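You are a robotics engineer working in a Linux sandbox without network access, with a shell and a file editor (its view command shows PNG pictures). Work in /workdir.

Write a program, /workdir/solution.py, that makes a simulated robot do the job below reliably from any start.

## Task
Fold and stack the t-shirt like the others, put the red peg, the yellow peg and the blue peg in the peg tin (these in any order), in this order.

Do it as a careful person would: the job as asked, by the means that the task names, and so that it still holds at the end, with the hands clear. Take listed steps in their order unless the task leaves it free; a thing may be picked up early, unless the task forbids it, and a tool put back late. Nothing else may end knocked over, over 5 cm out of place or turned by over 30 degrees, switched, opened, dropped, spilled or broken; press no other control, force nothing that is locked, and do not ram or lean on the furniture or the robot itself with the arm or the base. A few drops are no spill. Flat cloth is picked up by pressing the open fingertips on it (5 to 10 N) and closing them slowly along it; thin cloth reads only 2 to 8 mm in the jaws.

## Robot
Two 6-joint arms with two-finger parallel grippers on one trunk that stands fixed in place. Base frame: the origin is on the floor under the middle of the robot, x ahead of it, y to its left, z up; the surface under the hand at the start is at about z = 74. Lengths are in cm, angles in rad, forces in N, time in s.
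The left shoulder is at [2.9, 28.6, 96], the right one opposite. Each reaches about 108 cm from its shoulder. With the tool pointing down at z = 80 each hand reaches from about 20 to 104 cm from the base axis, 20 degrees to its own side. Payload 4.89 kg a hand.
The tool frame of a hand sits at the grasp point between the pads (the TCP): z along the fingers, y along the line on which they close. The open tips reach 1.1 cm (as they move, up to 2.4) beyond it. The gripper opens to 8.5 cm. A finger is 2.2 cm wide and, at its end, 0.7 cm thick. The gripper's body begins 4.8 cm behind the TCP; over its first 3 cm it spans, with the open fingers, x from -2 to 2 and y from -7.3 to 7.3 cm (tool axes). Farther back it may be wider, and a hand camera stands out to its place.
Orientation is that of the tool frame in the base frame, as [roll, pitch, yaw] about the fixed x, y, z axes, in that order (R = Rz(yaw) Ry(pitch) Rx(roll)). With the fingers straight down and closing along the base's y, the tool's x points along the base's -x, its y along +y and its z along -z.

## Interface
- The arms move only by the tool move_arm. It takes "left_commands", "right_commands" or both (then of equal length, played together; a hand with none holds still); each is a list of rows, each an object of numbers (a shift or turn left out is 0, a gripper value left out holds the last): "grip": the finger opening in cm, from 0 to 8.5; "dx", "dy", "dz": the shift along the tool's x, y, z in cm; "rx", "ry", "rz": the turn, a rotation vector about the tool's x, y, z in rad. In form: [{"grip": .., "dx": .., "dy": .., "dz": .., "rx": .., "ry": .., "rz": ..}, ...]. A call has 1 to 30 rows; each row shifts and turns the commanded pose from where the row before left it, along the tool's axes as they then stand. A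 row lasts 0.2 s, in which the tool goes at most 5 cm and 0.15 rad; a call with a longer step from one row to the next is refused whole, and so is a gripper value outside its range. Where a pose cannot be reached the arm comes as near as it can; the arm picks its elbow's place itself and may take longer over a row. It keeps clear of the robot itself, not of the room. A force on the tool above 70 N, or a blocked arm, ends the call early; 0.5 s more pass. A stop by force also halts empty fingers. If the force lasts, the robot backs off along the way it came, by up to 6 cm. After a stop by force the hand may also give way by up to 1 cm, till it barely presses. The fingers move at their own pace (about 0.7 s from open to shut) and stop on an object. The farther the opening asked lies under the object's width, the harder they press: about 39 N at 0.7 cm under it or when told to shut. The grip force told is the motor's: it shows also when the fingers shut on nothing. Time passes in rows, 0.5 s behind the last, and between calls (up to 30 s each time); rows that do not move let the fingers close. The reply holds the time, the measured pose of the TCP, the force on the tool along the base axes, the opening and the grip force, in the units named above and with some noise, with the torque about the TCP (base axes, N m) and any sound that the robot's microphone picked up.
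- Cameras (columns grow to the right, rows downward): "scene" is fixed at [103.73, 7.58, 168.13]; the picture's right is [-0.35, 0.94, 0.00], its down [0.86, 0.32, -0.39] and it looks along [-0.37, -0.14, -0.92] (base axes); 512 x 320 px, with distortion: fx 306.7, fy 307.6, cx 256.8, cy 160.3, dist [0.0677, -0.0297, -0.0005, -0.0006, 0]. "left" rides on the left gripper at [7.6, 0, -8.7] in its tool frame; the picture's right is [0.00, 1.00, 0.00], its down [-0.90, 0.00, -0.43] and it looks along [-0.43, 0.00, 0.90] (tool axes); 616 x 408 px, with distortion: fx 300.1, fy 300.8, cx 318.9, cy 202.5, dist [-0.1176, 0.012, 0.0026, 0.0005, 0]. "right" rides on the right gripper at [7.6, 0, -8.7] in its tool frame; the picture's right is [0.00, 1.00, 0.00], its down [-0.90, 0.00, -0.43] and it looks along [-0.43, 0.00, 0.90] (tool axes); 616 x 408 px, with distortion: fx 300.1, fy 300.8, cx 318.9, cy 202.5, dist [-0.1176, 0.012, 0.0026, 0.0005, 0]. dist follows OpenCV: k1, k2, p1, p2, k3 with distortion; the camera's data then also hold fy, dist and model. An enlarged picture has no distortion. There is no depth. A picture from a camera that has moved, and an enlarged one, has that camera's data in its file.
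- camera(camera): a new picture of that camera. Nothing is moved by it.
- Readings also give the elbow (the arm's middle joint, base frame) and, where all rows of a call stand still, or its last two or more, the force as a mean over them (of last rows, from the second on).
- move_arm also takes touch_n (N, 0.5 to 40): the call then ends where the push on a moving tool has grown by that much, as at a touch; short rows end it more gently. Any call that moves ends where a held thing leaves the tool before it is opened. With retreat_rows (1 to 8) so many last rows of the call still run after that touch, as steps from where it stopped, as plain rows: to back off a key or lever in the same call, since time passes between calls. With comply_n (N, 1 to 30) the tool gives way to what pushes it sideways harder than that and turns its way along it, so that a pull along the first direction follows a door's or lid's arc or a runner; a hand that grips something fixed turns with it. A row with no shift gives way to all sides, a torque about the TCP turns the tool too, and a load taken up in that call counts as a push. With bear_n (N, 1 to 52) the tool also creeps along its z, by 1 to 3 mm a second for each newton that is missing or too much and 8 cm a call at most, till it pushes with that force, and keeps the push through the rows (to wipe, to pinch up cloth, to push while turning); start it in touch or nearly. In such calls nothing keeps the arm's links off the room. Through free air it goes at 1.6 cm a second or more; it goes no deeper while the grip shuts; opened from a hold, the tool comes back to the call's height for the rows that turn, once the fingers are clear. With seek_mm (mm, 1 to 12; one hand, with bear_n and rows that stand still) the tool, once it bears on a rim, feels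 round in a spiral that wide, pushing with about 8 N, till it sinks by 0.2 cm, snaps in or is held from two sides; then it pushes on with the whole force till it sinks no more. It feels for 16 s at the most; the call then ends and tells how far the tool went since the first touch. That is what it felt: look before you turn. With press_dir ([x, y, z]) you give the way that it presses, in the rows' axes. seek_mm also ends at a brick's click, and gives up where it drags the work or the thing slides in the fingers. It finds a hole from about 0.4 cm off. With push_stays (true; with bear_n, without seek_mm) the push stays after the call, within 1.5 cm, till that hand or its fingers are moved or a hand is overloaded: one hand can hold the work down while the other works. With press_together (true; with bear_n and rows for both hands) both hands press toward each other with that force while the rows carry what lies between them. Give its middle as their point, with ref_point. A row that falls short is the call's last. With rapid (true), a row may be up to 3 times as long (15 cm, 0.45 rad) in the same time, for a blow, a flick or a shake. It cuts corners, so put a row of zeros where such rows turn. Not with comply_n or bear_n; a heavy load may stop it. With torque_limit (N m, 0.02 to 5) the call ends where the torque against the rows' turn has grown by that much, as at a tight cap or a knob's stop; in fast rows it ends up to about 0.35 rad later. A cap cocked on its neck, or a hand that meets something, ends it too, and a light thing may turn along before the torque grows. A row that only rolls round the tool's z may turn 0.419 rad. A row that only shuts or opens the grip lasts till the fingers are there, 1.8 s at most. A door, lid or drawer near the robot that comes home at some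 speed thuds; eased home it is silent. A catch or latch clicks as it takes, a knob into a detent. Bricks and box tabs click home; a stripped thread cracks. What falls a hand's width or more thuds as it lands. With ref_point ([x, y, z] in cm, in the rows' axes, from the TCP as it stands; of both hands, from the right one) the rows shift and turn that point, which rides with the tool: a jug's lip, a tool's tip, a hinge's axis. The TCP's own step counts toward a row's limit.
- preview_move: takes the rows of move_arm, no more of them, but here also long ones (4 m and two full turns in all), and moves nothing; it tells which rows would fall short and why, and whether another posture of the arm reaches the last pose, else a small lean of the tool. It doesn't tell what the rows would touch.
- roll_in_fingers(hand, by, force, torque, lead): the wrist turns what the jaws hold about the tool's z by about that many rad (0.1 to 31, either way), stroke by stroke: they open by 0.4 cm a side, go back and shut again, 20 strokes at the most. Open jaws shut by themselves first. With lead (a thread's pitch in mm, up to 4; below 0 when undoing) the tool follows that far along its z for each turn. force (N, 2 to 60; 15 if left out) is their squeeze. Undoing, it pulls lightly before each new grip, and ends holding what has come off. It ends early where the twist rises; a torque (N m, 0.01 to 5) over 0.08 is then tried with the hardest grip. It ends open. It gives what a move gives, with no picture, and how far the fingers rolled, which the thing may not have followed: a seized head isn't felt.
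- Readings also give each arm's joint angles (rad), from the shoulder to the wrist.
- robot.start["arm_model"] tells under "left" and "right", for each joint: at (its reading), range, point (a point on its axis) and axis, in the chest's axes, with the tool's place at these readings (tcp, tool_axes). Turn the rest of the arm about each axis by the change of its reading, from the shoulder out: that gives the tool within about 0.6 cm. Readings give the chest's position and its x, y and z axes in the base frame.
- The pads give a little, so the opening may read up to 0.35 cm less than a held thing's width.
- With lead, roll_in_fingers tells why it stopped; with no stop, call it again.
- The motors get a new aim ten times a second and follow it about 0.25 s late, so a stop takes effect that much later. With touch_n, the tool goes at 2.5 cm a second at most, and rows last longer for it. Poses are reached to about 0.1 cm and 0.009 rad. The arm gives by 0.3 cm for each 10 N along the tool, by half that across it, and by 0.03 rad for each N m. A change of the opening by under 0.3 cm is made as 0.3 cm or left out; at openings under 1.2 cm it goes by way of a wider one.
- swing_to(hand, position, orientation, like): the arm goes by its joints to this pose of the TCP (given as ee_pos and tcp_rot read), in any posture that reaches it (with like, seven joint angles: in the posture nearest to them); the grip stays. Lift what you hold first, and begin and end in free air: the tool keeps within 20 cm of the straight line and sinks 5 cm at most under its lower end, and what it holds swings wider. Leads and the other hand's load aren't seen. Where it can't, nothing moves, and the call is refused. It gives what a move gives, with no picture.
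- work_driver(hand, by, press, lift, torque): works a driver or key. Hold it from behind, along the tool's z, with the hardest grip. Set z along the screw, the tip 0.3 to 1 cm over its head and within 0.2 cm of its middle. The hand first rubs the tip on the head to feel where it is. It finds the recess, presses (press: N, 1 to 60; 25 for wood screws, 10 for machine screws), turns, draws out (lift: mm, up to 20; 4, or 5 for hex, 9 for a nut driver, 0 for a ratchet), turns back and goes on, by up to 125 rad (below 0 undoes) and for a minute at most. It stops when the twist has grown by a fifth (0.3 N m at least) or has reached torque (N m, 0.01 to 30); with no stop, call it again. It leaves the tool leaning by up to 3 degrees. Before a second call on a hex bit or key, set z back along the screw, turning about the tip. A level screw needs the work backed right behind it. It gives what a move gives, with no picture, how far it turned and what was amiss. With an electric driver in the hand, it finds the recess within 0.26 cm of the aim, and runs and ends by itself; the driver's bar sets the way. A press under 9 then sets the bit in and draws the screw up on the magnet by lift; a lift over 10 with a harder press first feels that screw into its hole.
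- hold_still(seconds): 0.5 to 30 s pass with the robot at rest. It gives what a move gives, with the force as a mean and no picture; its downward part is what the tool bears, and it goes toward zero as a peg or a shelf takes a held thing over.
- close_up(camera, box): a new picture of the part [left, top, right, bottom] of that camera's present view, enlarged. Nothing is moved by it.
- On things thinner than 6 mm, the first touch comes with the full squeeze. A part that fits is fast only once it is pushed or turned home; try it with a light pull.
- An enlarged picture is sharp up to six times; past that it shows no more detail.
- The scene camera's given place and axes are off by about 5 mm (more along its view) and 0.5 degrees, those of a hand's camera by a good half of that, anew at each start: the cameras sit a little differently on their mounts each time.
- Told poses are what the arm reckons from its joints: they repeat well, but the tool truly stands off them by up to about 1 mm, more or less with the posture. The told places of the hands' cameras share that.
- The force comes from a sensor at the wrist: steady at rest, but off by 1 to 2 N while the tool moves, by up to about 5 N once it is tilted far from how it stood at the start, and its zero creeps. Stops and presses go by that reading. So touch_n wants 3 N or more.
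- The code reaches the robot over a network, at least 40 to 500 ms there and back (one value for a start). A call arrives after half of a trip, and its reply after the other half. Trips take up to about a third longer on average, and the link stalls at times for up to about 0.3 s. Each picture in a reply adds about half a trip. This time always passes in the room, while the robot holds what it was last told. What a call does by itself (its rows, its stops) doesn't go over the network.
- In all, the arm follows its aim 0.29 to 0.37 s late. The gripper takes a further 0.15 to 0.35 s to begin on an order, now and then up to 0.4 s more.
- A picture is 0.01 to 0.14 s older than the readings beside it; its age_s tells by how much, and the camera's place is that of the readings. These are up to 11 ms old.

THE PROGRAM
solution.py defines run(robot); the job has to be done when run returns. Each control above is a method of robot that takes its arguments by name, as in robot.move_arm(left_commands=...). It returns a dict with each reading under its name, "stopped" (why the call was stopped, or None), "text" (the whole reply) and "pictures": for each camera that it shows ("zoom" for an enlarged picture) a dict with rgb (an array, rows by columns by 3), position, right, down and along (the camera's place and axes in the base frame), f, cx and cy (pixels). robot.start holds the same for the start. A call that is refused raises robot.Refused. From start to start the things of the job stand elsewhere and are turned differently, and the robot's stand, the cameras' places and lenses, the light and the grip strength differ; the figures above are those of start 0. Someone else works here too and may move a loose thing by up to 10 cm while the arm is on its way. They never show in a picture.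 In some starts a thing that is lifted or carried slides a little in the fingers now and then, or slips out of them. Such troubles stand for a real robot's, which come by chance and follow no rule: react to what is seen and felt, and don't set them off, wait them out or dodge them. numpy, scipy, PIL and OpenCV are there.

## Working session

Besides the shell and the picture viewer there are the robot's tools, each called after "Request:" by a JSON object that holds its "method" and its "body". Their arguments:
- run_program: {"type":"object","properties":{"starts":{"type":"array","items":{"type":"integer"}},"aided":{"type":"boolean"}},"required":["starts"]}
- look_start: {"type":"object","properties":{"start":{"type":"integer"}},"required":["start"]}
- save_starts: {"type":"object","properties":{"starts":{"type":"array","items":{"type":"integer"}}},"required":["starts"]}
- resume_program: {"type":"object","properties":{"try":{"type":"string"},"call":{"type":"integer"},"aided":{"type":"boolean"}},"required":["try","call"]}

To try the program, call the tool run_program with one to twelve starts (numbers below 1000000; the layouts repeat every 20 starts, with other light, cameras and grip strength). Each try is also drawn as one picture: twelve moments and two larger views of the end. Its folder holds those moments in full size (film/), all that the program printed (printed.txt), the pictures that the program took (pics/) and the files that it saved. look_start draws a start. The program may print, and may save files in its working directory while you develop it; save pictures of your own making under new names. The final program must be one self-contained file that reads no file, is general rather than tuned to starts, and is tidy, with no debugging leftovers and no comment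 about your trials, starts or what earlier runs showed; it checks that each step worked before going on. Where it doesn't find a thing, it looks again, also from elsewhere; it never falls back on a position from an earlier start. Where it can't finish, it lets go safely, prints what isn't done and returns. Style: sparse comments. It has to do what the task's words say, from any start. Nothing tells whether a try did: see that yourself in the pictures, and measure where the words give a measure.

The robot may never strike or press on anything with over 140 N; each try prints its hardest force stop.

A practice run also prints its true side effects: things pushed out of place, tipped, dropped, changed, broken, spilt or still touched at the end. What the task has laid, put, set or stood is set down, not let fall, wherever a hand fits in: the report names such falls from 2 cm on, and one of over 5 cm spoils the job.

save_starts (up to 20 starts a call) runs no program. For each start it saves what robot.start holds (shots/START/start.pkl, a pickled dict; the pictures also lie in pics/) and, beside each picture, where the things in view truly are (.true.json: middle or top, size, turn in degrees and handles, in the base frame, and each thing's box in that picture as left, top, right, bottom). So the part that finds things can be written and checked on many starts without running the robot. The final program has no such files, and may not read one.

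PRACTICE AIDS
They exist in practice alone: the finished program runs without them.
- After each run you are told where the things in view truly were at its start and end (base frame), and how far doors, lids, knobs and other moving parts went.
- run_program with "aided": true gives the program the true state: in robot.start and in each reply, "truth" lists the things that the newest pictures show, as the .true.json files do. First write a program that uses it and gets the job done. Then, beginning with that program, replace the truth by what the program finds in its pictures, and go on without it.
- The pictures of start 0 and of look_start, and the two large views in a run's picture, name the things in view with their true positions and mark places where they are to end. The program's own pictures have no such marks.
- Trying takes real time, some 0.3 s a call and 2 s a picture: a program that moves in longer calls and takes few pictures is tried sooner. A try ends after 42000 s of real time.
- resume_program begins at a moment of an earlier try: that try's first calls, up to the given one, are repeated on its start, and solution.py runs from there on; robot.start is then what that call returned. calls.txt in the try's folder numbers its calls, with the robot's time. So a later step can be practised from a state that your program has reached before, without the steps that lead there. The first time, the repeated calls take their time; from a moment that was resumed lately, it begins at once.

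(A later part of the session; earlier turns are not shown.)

View /workdir/v/a.png

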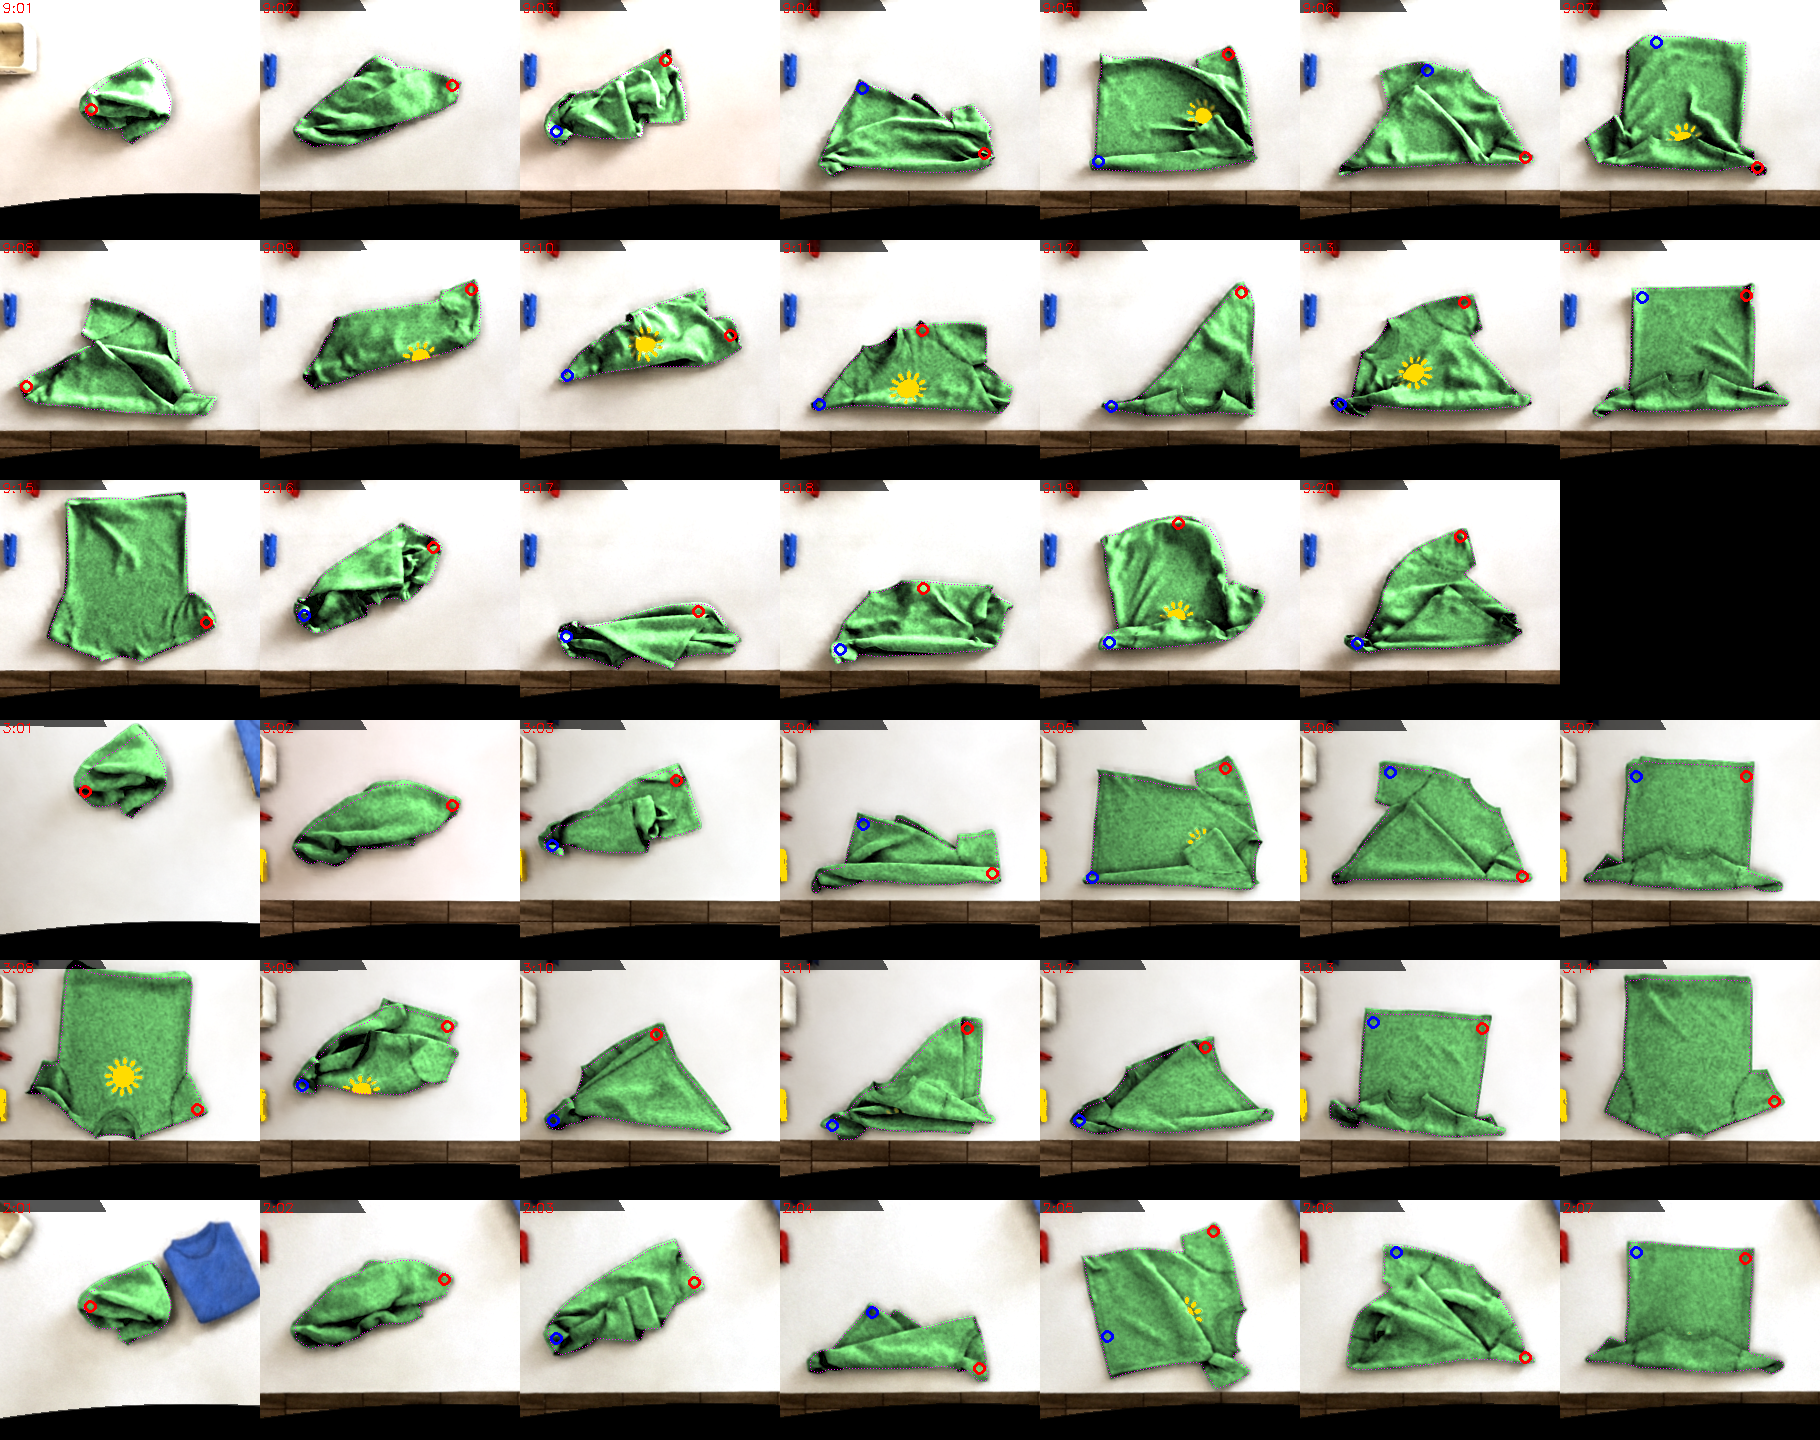

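```bash
cd /workdir && python3 dev/seq.py v/a.png 8 016_start1:1-4 016_start13:1-4 016_start15:1-4 016_start16:1-4 016_start6:1-4 016_start8:1-4 015_start0:1-4 015_start13:1-4 >/dev/null; python3 - <<'E'
import cv2,numpy as np
im=cv2.imread('/workdir/v/a.png')[:,:1040]; h=240
rows=[im[i*h:(i+1)*h] for i in range(8)]
cv2.imwrite('/workdir/v/a.png',np.vstack([np.hstack(rows[i:i+2]) for i in range(0,8,2)]))
E
for d in 016_start{9,3,2,1,13,15,16,6,8} 015_start0; do echo $d; grep -A1 -E "truth .*open" runs/$d/log.txt | grep -oE "truth \[\[.*top [0-9.]+" | sed -n 1,5p | cut -c1-160; done | head -70
```

```text
016_start9
truth [[79.5, -22.2, 74.1], [79.3, -16.3, 74.2], [78.2, -20.3, 76.3], [86.5, -22.0, 74.1]] neck [85.3, -15.8, 74.3] open 0.21 top 81.8
truth [[67.0, -17.4, 74.4], [58.3, -4.9, 74.4], [53.6, 13.1, 74.1], [66.1, -2.0, 74.1]] neck [55.1, 16.3, 74.2] open 0.38 top 78.2
truth [[53.7, 19.7, 75.1], [66.3, 6.7, 77.6], [58.7, -8.5, 74.1], [68.5, 0.1, 76.5]] neck [70.4, -3.9, 76.6] open 0.33 top 79.1
truth [[43.9, 19.9, 74.2], [65.7, 13.6, 74.2], [57.3, -15.4, 74.1], [63.5, -2.1, 74.3]] neck [44.9, -18.2, 74.9] open 0.5 top 77.3
truth [[71.5, 18.0, 74.3], [46.8, 18.4, 74.6], [57.9, -12.4, 75.0], [75.0, -15.9, 74.3]] neck [49.9, -20.6, 74.2] open 0.74 top 77.4
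016_start3
truth [[86.6, -13.0, 74.1], [85.5, -7.2, 74.2], [85.0, -11.3, 76.3], [93.5, -11.8, 74.1]] neck [91.3, -5.8, 74.3] open 0.21 top 81.8
truth [[74.8, -16.9, 74.6], [63.3, -5.1, 74.2], [62.6, 13.3, 74.1], [72.7, -2.0, 74.1]] neck [63.3, 17.0, 74.2] open 0.35 top 79.1
truth [[60.6, 20.8, 76.2], [73.4, 4.3, 78.1], [68.8, -12.2, 74.6], [74.3, -0.4, 76.1]] neck [75.6, -6.1, 74.9] open 0.35 top 79.7
truth [[51.2, 23.8, 74.2], [71.1, 13.3, 74.2], [66.1, -20.4, 74.3], [70.5, 2.3, 74.2]] neck [56.1, -17.9, 74.1] open 0.41 top 77.0
truth [[81.3, 18.3, 74.4], [55.9, 21.1, 74.4], [67.0, -12.0, 75.0], [84.6, -15.1, 74.7]] neck [59.1, -21.0, 74.2] open 0.76 top 76.9
016_start2
truth [[74.7, -18.7, 74.1], [75.0, -12.8, 74.2], [73.6, -16.8, 76.3], [81.7, -19.1, 74.1]] neck [81.0, -12.8, 74.3] open 0.21 top 81.8
truth [[68.6, -14.6, 74.6], [58.3, -7.2, 74.7], [54.4, 14.2, 74.1], [65.9, -1.2, 74.1]] neck [58.3, 20.7, 74.2] open 0.36 top 78.4
truth [[53.9, 20.2, 77.0], [63.1, 7.4, 76.8], [67.0, -12.0, 74.2], [64.8, 1.4, 75.8]] neck [69.2, -5.8, 75.7] open 0.41 top 77.8
truth [[46.1, 21.5, 78.0], [62.1, 10.9, 74.8], [43.2, -17.4, 75.1], [60.0, 3.8, 74.4]] neck [49.6, -12.6, 75.4] open 0.37 top 78.3
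truth [[73.7, 23.1, 75.2], [43.8, 16.2, 75.1], [44.0, -18.4, 74.9], [81.0, -11.3, 74.9]] neck [55.2, -15.8, 74.2] open 0.8 top 77.0
016_start1
truth [[79.1, -13.0, 74.1], [79.5, -7.1, 74.2], [78.0, -11.0, 76.3], [86.1, -13.5, 74.1]] neck [85.4, -7.2, 74.3] open 0.21 top 81.8
truth [[67.4, -17.2, 74.3], [60.8, -6.6, 74.5], [53.9, 14.2, 74.1], [65.6, -0.7, 74.1]] neck [59.2, 18.7, 74.4] open 0.36 top 78.2
truth [[53.5, 21.8, 74.7], [60.4, 4.9, 74.1], [74.3, -23.4, 74.2], [56.2, -2.4, 74.1]] neck [69.9, -13.3, 74.8] open 0.39 top 79.2
truth [[46.9, 25.4, 74.8], [68.0, 5.3, 74.9], [47.9, -24.8, 74.9], [75.0, 11.5, 74.8]] neck [67.5, -12.3, 74.2] open 0.61 top 76.9
truth [[75.5, 16.1, 75.1], [77.2, -15.4, 74.2], [46.1, -25.6, 74.9], [47.3, 21.7, 74.9]] neck [52.5, -3.2, 74.7] open 0.74 top 76.7
016_start13
truth [[78.2, -17.8, 74.1], [76.8, -12.1, 74.2], [76.5, -16.2, 76.3], [85.0, -16.2, 74.1]] neck [82.5, -10.3, 74.3] open 0.21 top 81.8
truth [[77.7, -9.2, 74.3], [60.1, -6.6, 74.3], [52.1, 13.0, 74.1], [62.5, -2.9, 74.1]] neck [55.5, 17.3, 74.2] open 0.35 top 79.1
truth [[52.1, 22.5, 74.2], [58.8, 5.6, 74.2], [73.2, -21.6, 74.2], [57.6, -3.0, 74.1]] neck [69.9, -13.8, 74.8] open 0.37 top 78.9
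truth [[46.0, 25.9, 74.7], [66.5, 5.6, 75.6], [47.5, -25.2, 74.9], [73.8, 12.7, 74.1]] neck [65.6, -11.8, 74.2] open 0.63 top 76.7
truth [[77.3, 16.6, 75.0], [76.7, -15.0, 74.2], [44.5, -22.7, 74.7], [47.1, 24.9, 75.3]] neck [52.2, -0.3, 75.7] open 0.75 top 76.9
016_start15
truth [[70.7, -26.5, 74.1], [72.4, -20.8, 74.2], [70.1, -24.3, 76.3], [77.4, -28.5, 74.1]] neck [78.2, -22.2, 74.3] open 0.21 top 81.8
truth [[78.5, -14.3, 74.2], [65.5, -7.8, 74.2], [58.7, 11.8, 74.2], [73.2, -0.2, 74.1]] neck [62.7, 16.4, 74.2] open 0.42 top 78.9
truth [[57.4, 22.4, 74.2], [62.8, 5.9, 74.2], [78.1, -22.0, 74.1], [67.5, 1.7, 74.1]] neck [73.1, -10.6, 74.2] open 0.38 top 77.8
truth [[52.0, 25.5, 74.5], [72.7, 5.6, 75.2], [53.0, -24.6, 74.9], [78.2, 11.9, 74.1]] neck [71.1, -12.4, 74.2] open 0.6 top 77.1
truth [[82.9, 16.6, 75.1], [81.1, -15.2, 74.2], [51.3, -21.1, 74.6], [52.3, 25.2, 75.3]] neck [56.8, 1.2, 75.5] open 0.76 top 77.5
016_start16
truth [[69.3, -2.7, 74.1], [72.5, 2.2, 74.2], [69.3, -0.4, 76.3], [75.1, -6.6, 74.1]] neck [77.7, -0.8, 74.3] open 0.21 top 81.8
truth [[70.0, -8.7, 74.2], [57.1, 3.1, 74.2], [53.5, 19.1, 74.1], [64.1, 7.5, 74.1]] neck [57.4, 24.2, 74.1] open 0.36 top 79.0
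truth [[52.6, 30.5, 74.5], [60.0, 11.0, 74.1], [75.1, -15.3, 74.3], [58.3, 5.2, 74.1]] neck [67.0, -4.4, 74.3] open 0.39 top 78.7
truth [[47.5, 32.7, 74.5], [68.2, 11.6, 75.6], [47.9, -18.6, 75.9], [76.5, 18.0, 74.7]] neck [67.7, -5.9, 74.2] open 0.63 top 76.5
truth [[77.7, 22.2, 74.2], [77.0, -9.9, 74.2], [45.8, -18.3, 74.9], [48.0, 29.9, 75.5]] neck [53.1, 4.8, 75.5] open 0.76 top 76.8
016_start6
truth [[70.9, -11.1, 74.1], [70.4, -5.3, 74.2], [69.5, -9.3, 76.3], [77.9, -10.5, 74.1]] neck [76.3, -4.3, 74.3] open 0.21 top 81.8
truth [[70.9, -11.1, 74.1], [70.4, -5.3, 74.2], [69.3, -9.2, 76.2], [77.9, -10.5, 74.1]] neck [76.3, -4.3, 74.2] open 0.21 top 81.8
truth [[75.6, -14.8, 74.5], [62.0, -9.0, 76.3], [55.4, 12.3, 74.1], [69.9, -1.1, 74.1]] neck [58.9, 17.8, 74.4] open 0.36 top 78.8
truth [[53.9, 22.6, 75.5], [59.6, 4.3, 74.1], [76.9, -22.2, 74.2], [58.3, -3.6, 74.1]] neck [67.7, -9.7, 74.2] open 0.4 top 78.9
truth [[46.3, 25.7, 74.7], [69.1, 5.0, 75.7], [47.6, -25.3, 75.6], [76.3, 11.8, 74.4]] neck [68.6, -12.7, 74.2] open 0.63 top 76.4
016_start8
truth [[78.9, -9.1, 74.1], [80.2, -3.4, 74.2], [78.1, -7.0, 76.3], [85.7, -10.7, 74.1]] neck [86.1, -4.3, 74.3] open 0.21 top 81.8
truth [[71.8, -13.1, 74.2], [60.4, -2.8, 74.1], [56.7, 16.5, 74.1], [66.2, 2.6, 74.1]] neck [56.3, 19.2, 74.2] open 0.37 top 78.7
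truth [[54.4, 25.0, 74.8], [61.4, 7.8, 74.1], [76.1, -20.5, 74.2], [60.1, 1.8, 74.1]] neck [69.8, -9.7, 74.2] open 0.39 top 78.4
truth [[47.7, 28.2, 74.8], [68.6, 7.7, 75.6], [48.1, -22.7, 75.5], [74.7, 14.9, 74.1]] neck [67.6, -9.7, 74.2] open 0.6 top 76.7
truth [[77.6, 18.3, 74.2], [76.9, -13.6, 75.1], [46.9, -22.8, 74.5], [47.9, 25.2, 74.9]] neck [53.2, 0.7, 76.3] open 0.72 top 76.6
015_start0
truth [[68.6, -32.3, 74.1], [68.8, -26.4, 74.2], [67.4, -30.3, 76.3], [75.6, -32.5, 74.1]] neck [74.8, -26.2, 74.3] open 0.21 top 81.8
truth [[66.5, -17.0, 74.4], [57.9, -5.3, 74.2], [52.3, 13.8, 74.1], [66.3, -2.1, 74.1]] neck [54.5, 15.1, 74.1] open 0.33 top 78.8
truth [[53.9, 19.2, 76.3], [66.4, 3.8, 78.1], [60.0, -12.5, 74.8], [73.5, 4.5, 74.1]] neck [66.7, -6.9, 74.7] open 0.37 top 79.2
truth [[41.9, 19.3, 75.1], [65.8, 11.4, 74.2], [57.5, -21.1, 74.1], [55.8, -3.9, 74.6]] neck [47.9, -17.4, 74.1] open 0.44 top 78.8
truth [[72.8, 18.6, 74.2], [46.7, 20.6, 74.7], [59.3, -11.1, 75.0], [76.8, -14.5, 74.5]] neck [52.1, -21.5, 74.2] open 0.77 top 76.8
```

View /workdir/v/a.png

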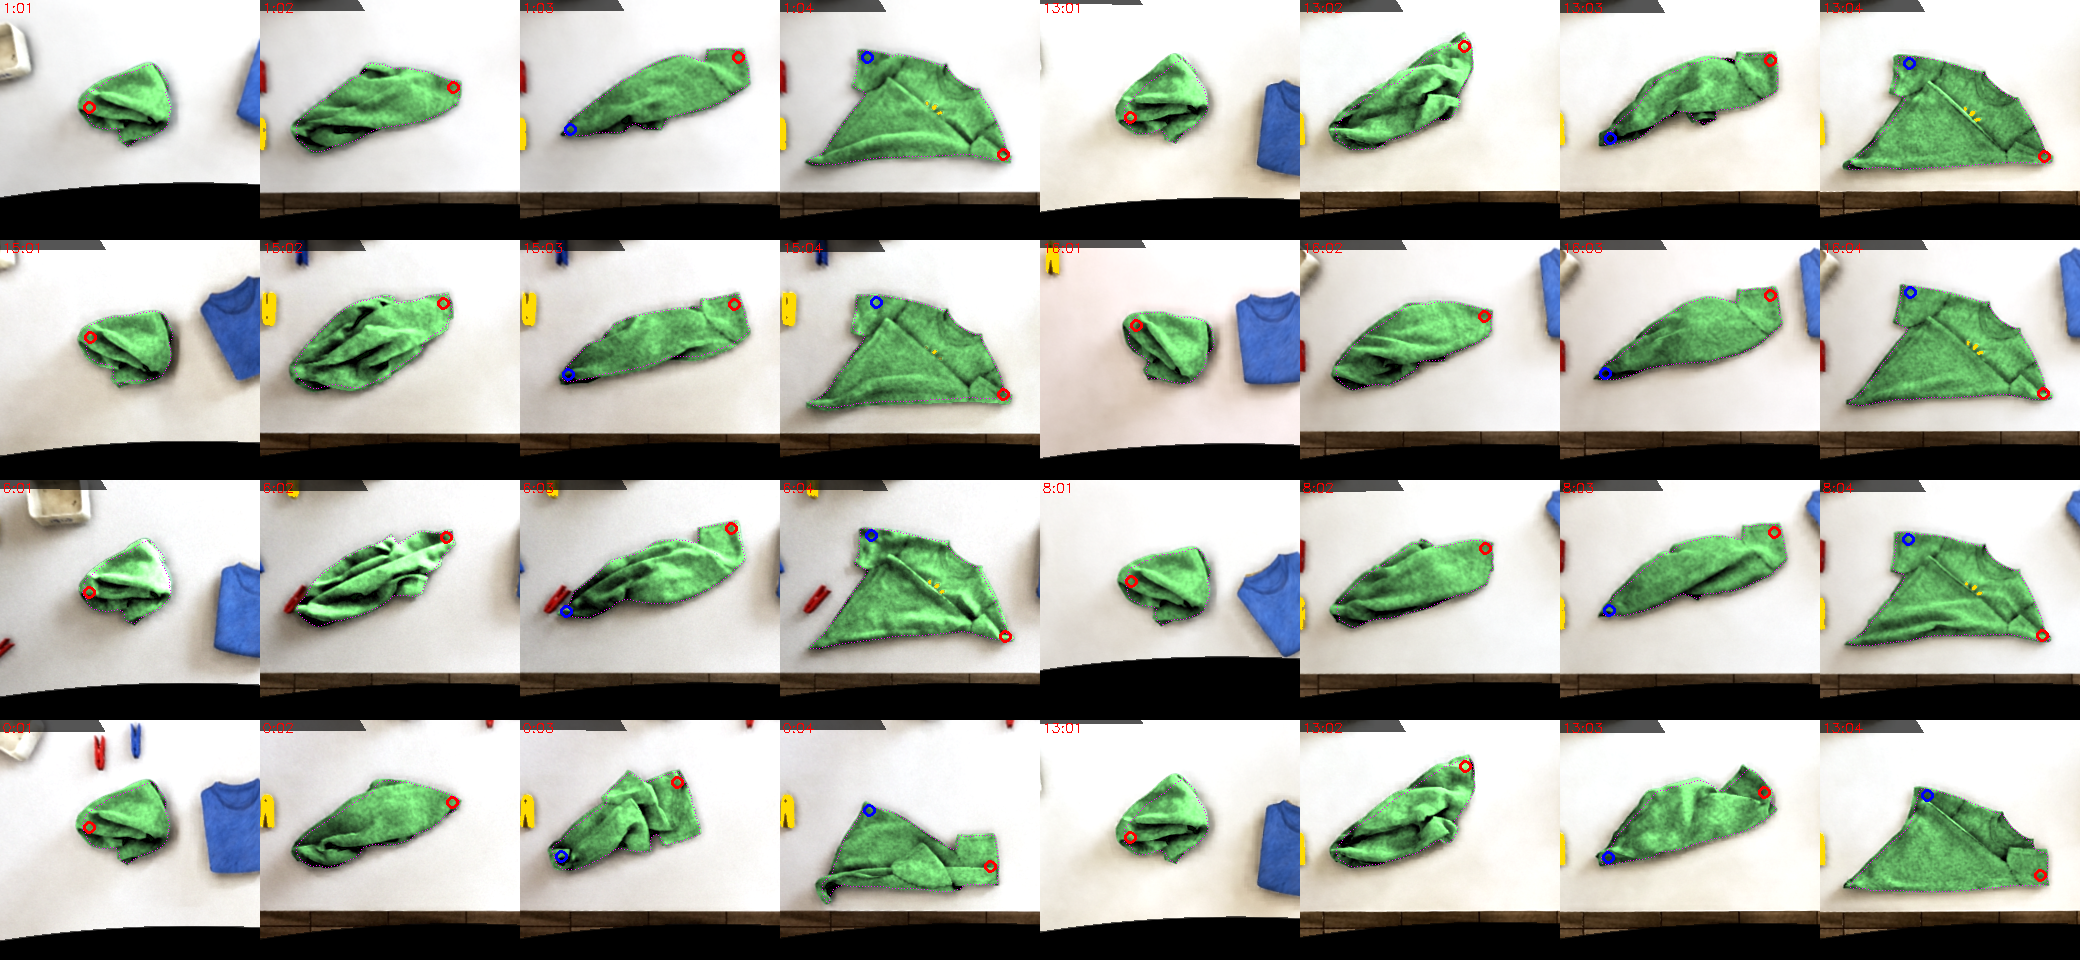

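```bash
cd /workdir; ls; wc -l src/*.py dev/*.py; cat dev/build.py; cat dev/cfg.py; cat dev/hook.py
```

```text
dev
pics
runs
shots
solution.py
src
src_008
src_013
src_014
src_015
start0
v
   211 src/a_motion.py
   337 src/b_vision.py
   389 src/c_job.py
   384 src/d_cloth.py
    28 dev/armtest.py
   179 dev/base.py
    10 dev/build.py
     7 dev/cfg.py
    25 dev/e1.py
    21 dev/e2.py
   162 dev/e3.py
    16 dev/hi.py
   155 dev/hook.py
    26 dev/kin.py
    10 dev/lay.py
    12 dev/maps.py
   111 dev/mock.py
    14 dev/mont.py
    14 dev/rmock.py
    22 dev/seq.py
    12 dev/stk.py
    14 dev/summ.py
    17 dev/tools.py
    16 dev/vt.py
    63 dev/x1.py
   103 dev/x2.py
  2358 total
import sys,pickle,numpy as np,os
os.chdir('/workdir')
cfg={}
exec(open('dev/cfg.py').read(),cfg)
src=''.join(open(f'src/{n}.py').read() for n in ['a_motion','b_vision','c_job','d_cloth'])
S=[]
for n in range(20):
    s=pickle.load(open(f'shots/{n}/start.pkl','rb')); S.append([round(float(v),1) for v in list(s['left_ee_pos'])+list(s['right_ee_pos'])])
h=open('dev/hook.py').read().replace('%STARTS%',repr(S)).replace('%VARIANTS%',repr(cfg['VARIANTS'])).replace('%STOP%',repr(cfg['STOP']))
open('solution.py','w').write(src+cfg.get('EXTRA','')+h)
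VARIANTS={1:dict(redo=1),
 13:dict(faults=[["stack",1,0.6,["left"]]]),
 15:dict(faults=[["stack",1,0.75,["left","right"]]]),
 3:dict(flip=1),9:dict(flip=1,bite=3.6),
 2:dict(thin=5),6:dict(thin=5),8:dict(bite=3.6),16:dict(bite=3.6)}
STOP=(1300,13000)
EXTRA=''


import time as _time
import os as _os
np.set_printoptions(precision=1, suppress=True, linewidth=220)
_S = dict(robot=None, t0=_time.time(), n=0, last=_time.time(), pic=0, pile=None, green=None)
_STARTS = %STARTS%
_VARIANTS = %VARIANTS%
_STOP = %STOP%


def _fmt(a):
    if isinstance(a, Box):
        return "Box(%.1f,%.1f %.0fdeg %.1fx%.1f top %.1f)" % (*a.centre, math.degrees(angle(a.axis)), a.length, a.width, a.top)
    if isinstance(a, dict):
        return "{" + " ".join("%s:%s" % (k, _fmt(v)) for k, v in a.items()) + "}"
    if isinstance(a, (float, np.floating)):
        return "%.2f" % a
    if isinstance(a, np.ndarray) and a.shape == (6,):
        return "[%.1f %.1f %.1f|%.2f|%.2f %.2f]" % tuple(a)
    return str(a)


def note(*a, reply=None, cloth=None):
    if a[0] == "around":
        job = a[1]
        for way, lean, far in ((0, 0, 26), (job.pile.axis, 0.3, 24), (-job.pile.axis, 0.5, 22), (job.pile.axis, 1.1, 20), (-perp(job.pile.axis), 0.9, 22)):
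            p = backed(pose(job.pile.centre, job.pile.top + 2, angle(job.pile.axis) + (0 if lean != 0.9 else math.pi / 2), np.multiply(way, lean) * np.ones(2)), far)
            if reaches("right", p):
                job.travel({"right": p}, then=[{"right": p}])
                job.arms.look("right")
        a = a[:1]
    if a[0] == "peek":
        if not P.get("peek", 1):
            return
        if "scene" not in _S:
            _S["scene"] = _S["robot"].start.get("pictures", {}).get("scene") or _S["robot"].camera(camera="scene")["pictures"]["scene"]
        c = _S["scene"]
        tips = [tool_frame(p)[0] for p in _S["arms"].aim.values()]
        at = np.r_[a[1], 78.0] if len(a) > 1 else np.mean([t for h, t in zip(HANDS, tips) if _S["arms"].gap(h) < 7] or tips, axis=0)
        at[2] = (at[2] + 74) / 2
        q = camera_axes(c) @ (at - c["position"])
        w = min((a[2] if len(a) > 2 else 38) * c["f"] / q[2], 200)
        u, v = np.clip(q[0] / q[2] * c["f"] + c["cx"], w, 511 - w), np.clip(q[1] / q[2] * c["f"] + c["cy"], 0.75 * w, 319 - 0.75 * w)
        reply = _S["robot"].close_up(camera="scene", box=[int(u - w), int(v - 0.75 * w), int(u + w), int(v + 0.75 * w)])
    s = " ".join(map(_fmt, a))
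    if reply is not None:
        _S["n"] += 1
        now = _time.time()
        _S["t"] = reply.get("clock", _S.get("t", 0))
        s = "  #%d t=%.1f r=%.0f %s" % (_S["n"], _S["t"], now - _S["last"], s)
        _S["last"] = now
        if a[0] == "move":
            for h, p in a[2].items():
                e = np.array(reply[h + "_ee_pos"]) - tool_frame(p)[0]
                s += " %s(e=%.1f g=%.2f F=%s)" % (h[0], np.linalg.norm(e), reply[h + "_finger_gap"], np.round(reply[h + "_ft_force"]).astype(int))
            if reply["stopped"]:
                s += " STOP " + reply["stopped"][:90]
            for line in reply.get("text", "").splitlines():
                if any(w in line for w in ("short", "sound", "heard", "clear of")):
                    s += " TEXT " + line[:200]
        else:
            pile = ""
            for t in reply.get("truth") or []:
                if t["name"].startswith("green"):
                    g = " truth %s neck %s open %s top %s" % (t.get("own_corners"), t.get("neck"), t.get("lies_open"), t.get("top_z"))
                    if g != _S["green"]:
                        s += g
                    _S["green"] = g
                if t["name"].startswith("folded"):
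                    pile += " %s %s %s/%s" % (t["name"].split()[1], t["centre"], t["yaw"] + 90, t["tilt"])
            if pile and pile != _S["pile"]:
                s += pile
                _S["pile"] = pile
    if cloth is not None:
        _S["pic"] += 1
        ims = []
        for (v, z), (rgb, seen) in list(cloth.grid.samples.items())[-2:]:
            im = np.clip(rgb[..., ::-1] * 260, 0, 255).astype(np.uint8)
            im[~seen] //= 3
            for q in cloth.grid.index(cloth.edge[::3]):
                cv2.circle(im, (int(round(q[1])), int(round(q[0]))), 0, (255, 0, 255), -1)
            ims.append(im[::-1, ::-1])
        cv2.imwrite("map%02d.png" % _S["pic"], np.hstack(ims))
        s += " map%02d" % _S["pic"]
    with open("log.txt", "a") as f:
        f.write(s + "\n")
    if _STOP and reply is not None and (_S["t"] > _STOP[0] or _time.time() - _S["t0"] > _STOP[1]):
        raise SystemError("stop")


class _Resumed:
    def __init__(self, robot):
        self._r = robot
        rep = robot.hold_still(seconds=0.5)
        pics = {h: robot.camera(camera=h)["pictures"][h] for h in HANDS}
        self.start = {**rep, "pictures": pics}

    def __getattr__(self, n):
        return getattr(self._r, n)


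_run = run
_init = Arms.__init__


def _arms(self, robot):
    _init(self, robot)
    _S["arms"] = self


Arms.__init__ = _arms
_play = Arms._play


def _faulty(self, track, hands, options):
    import inspect
    names = [f.function for f in inspect.stack(0)]
    for fault in P.get("faults", []):
        where, nth, part, lose = fault
        if where in names and len(track) > 8 and not options and all(self.gap(h) < 1.5 for h in lose):
            fault[1] -= 1
            if nth == 1:
                _play(self, track[:int(part * len(track))], hands, options)
                note("FAULT", fault)
                for g in (2.5, 0.0):
                    _play(self, [{h: (self.aim[h], g) for h in lose}] + [{h: (self.aim[h], None) for h in lose}] * 3, lose, {})
                return False
    return _play(self, track, hands, options)


Arms._play = _faulty


def run(robot):
    _S["robot"] = robot
    try:
        if "experiment" in globals():
            note("wall", _time.strftime("%H:%M:%S"))
            r = _Resumed(robot)
            note("clock", r.start["clock"])
            experiment(r)
            note("wall", _time.strftime("%H:%M:%S"))
            return
        here = np.r_[robot.start["left_ee_pos"], robot.start["right_ee_pos"]]
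        k = int(np.argmin(np.linalg.norm(np.array(_STARTS) - here, axis=1)))
        P.update(_VARIANTS.get(k, {}))
        note("layout", k, _VARIANTS.get(k, {}))
        _run(robot)
    except SystemError:
        print("stopped by dev limit")
    except Exception:
        import traceback
        note(traceback.format_exc())
        print(traceback.format_exc()[-150:])
```

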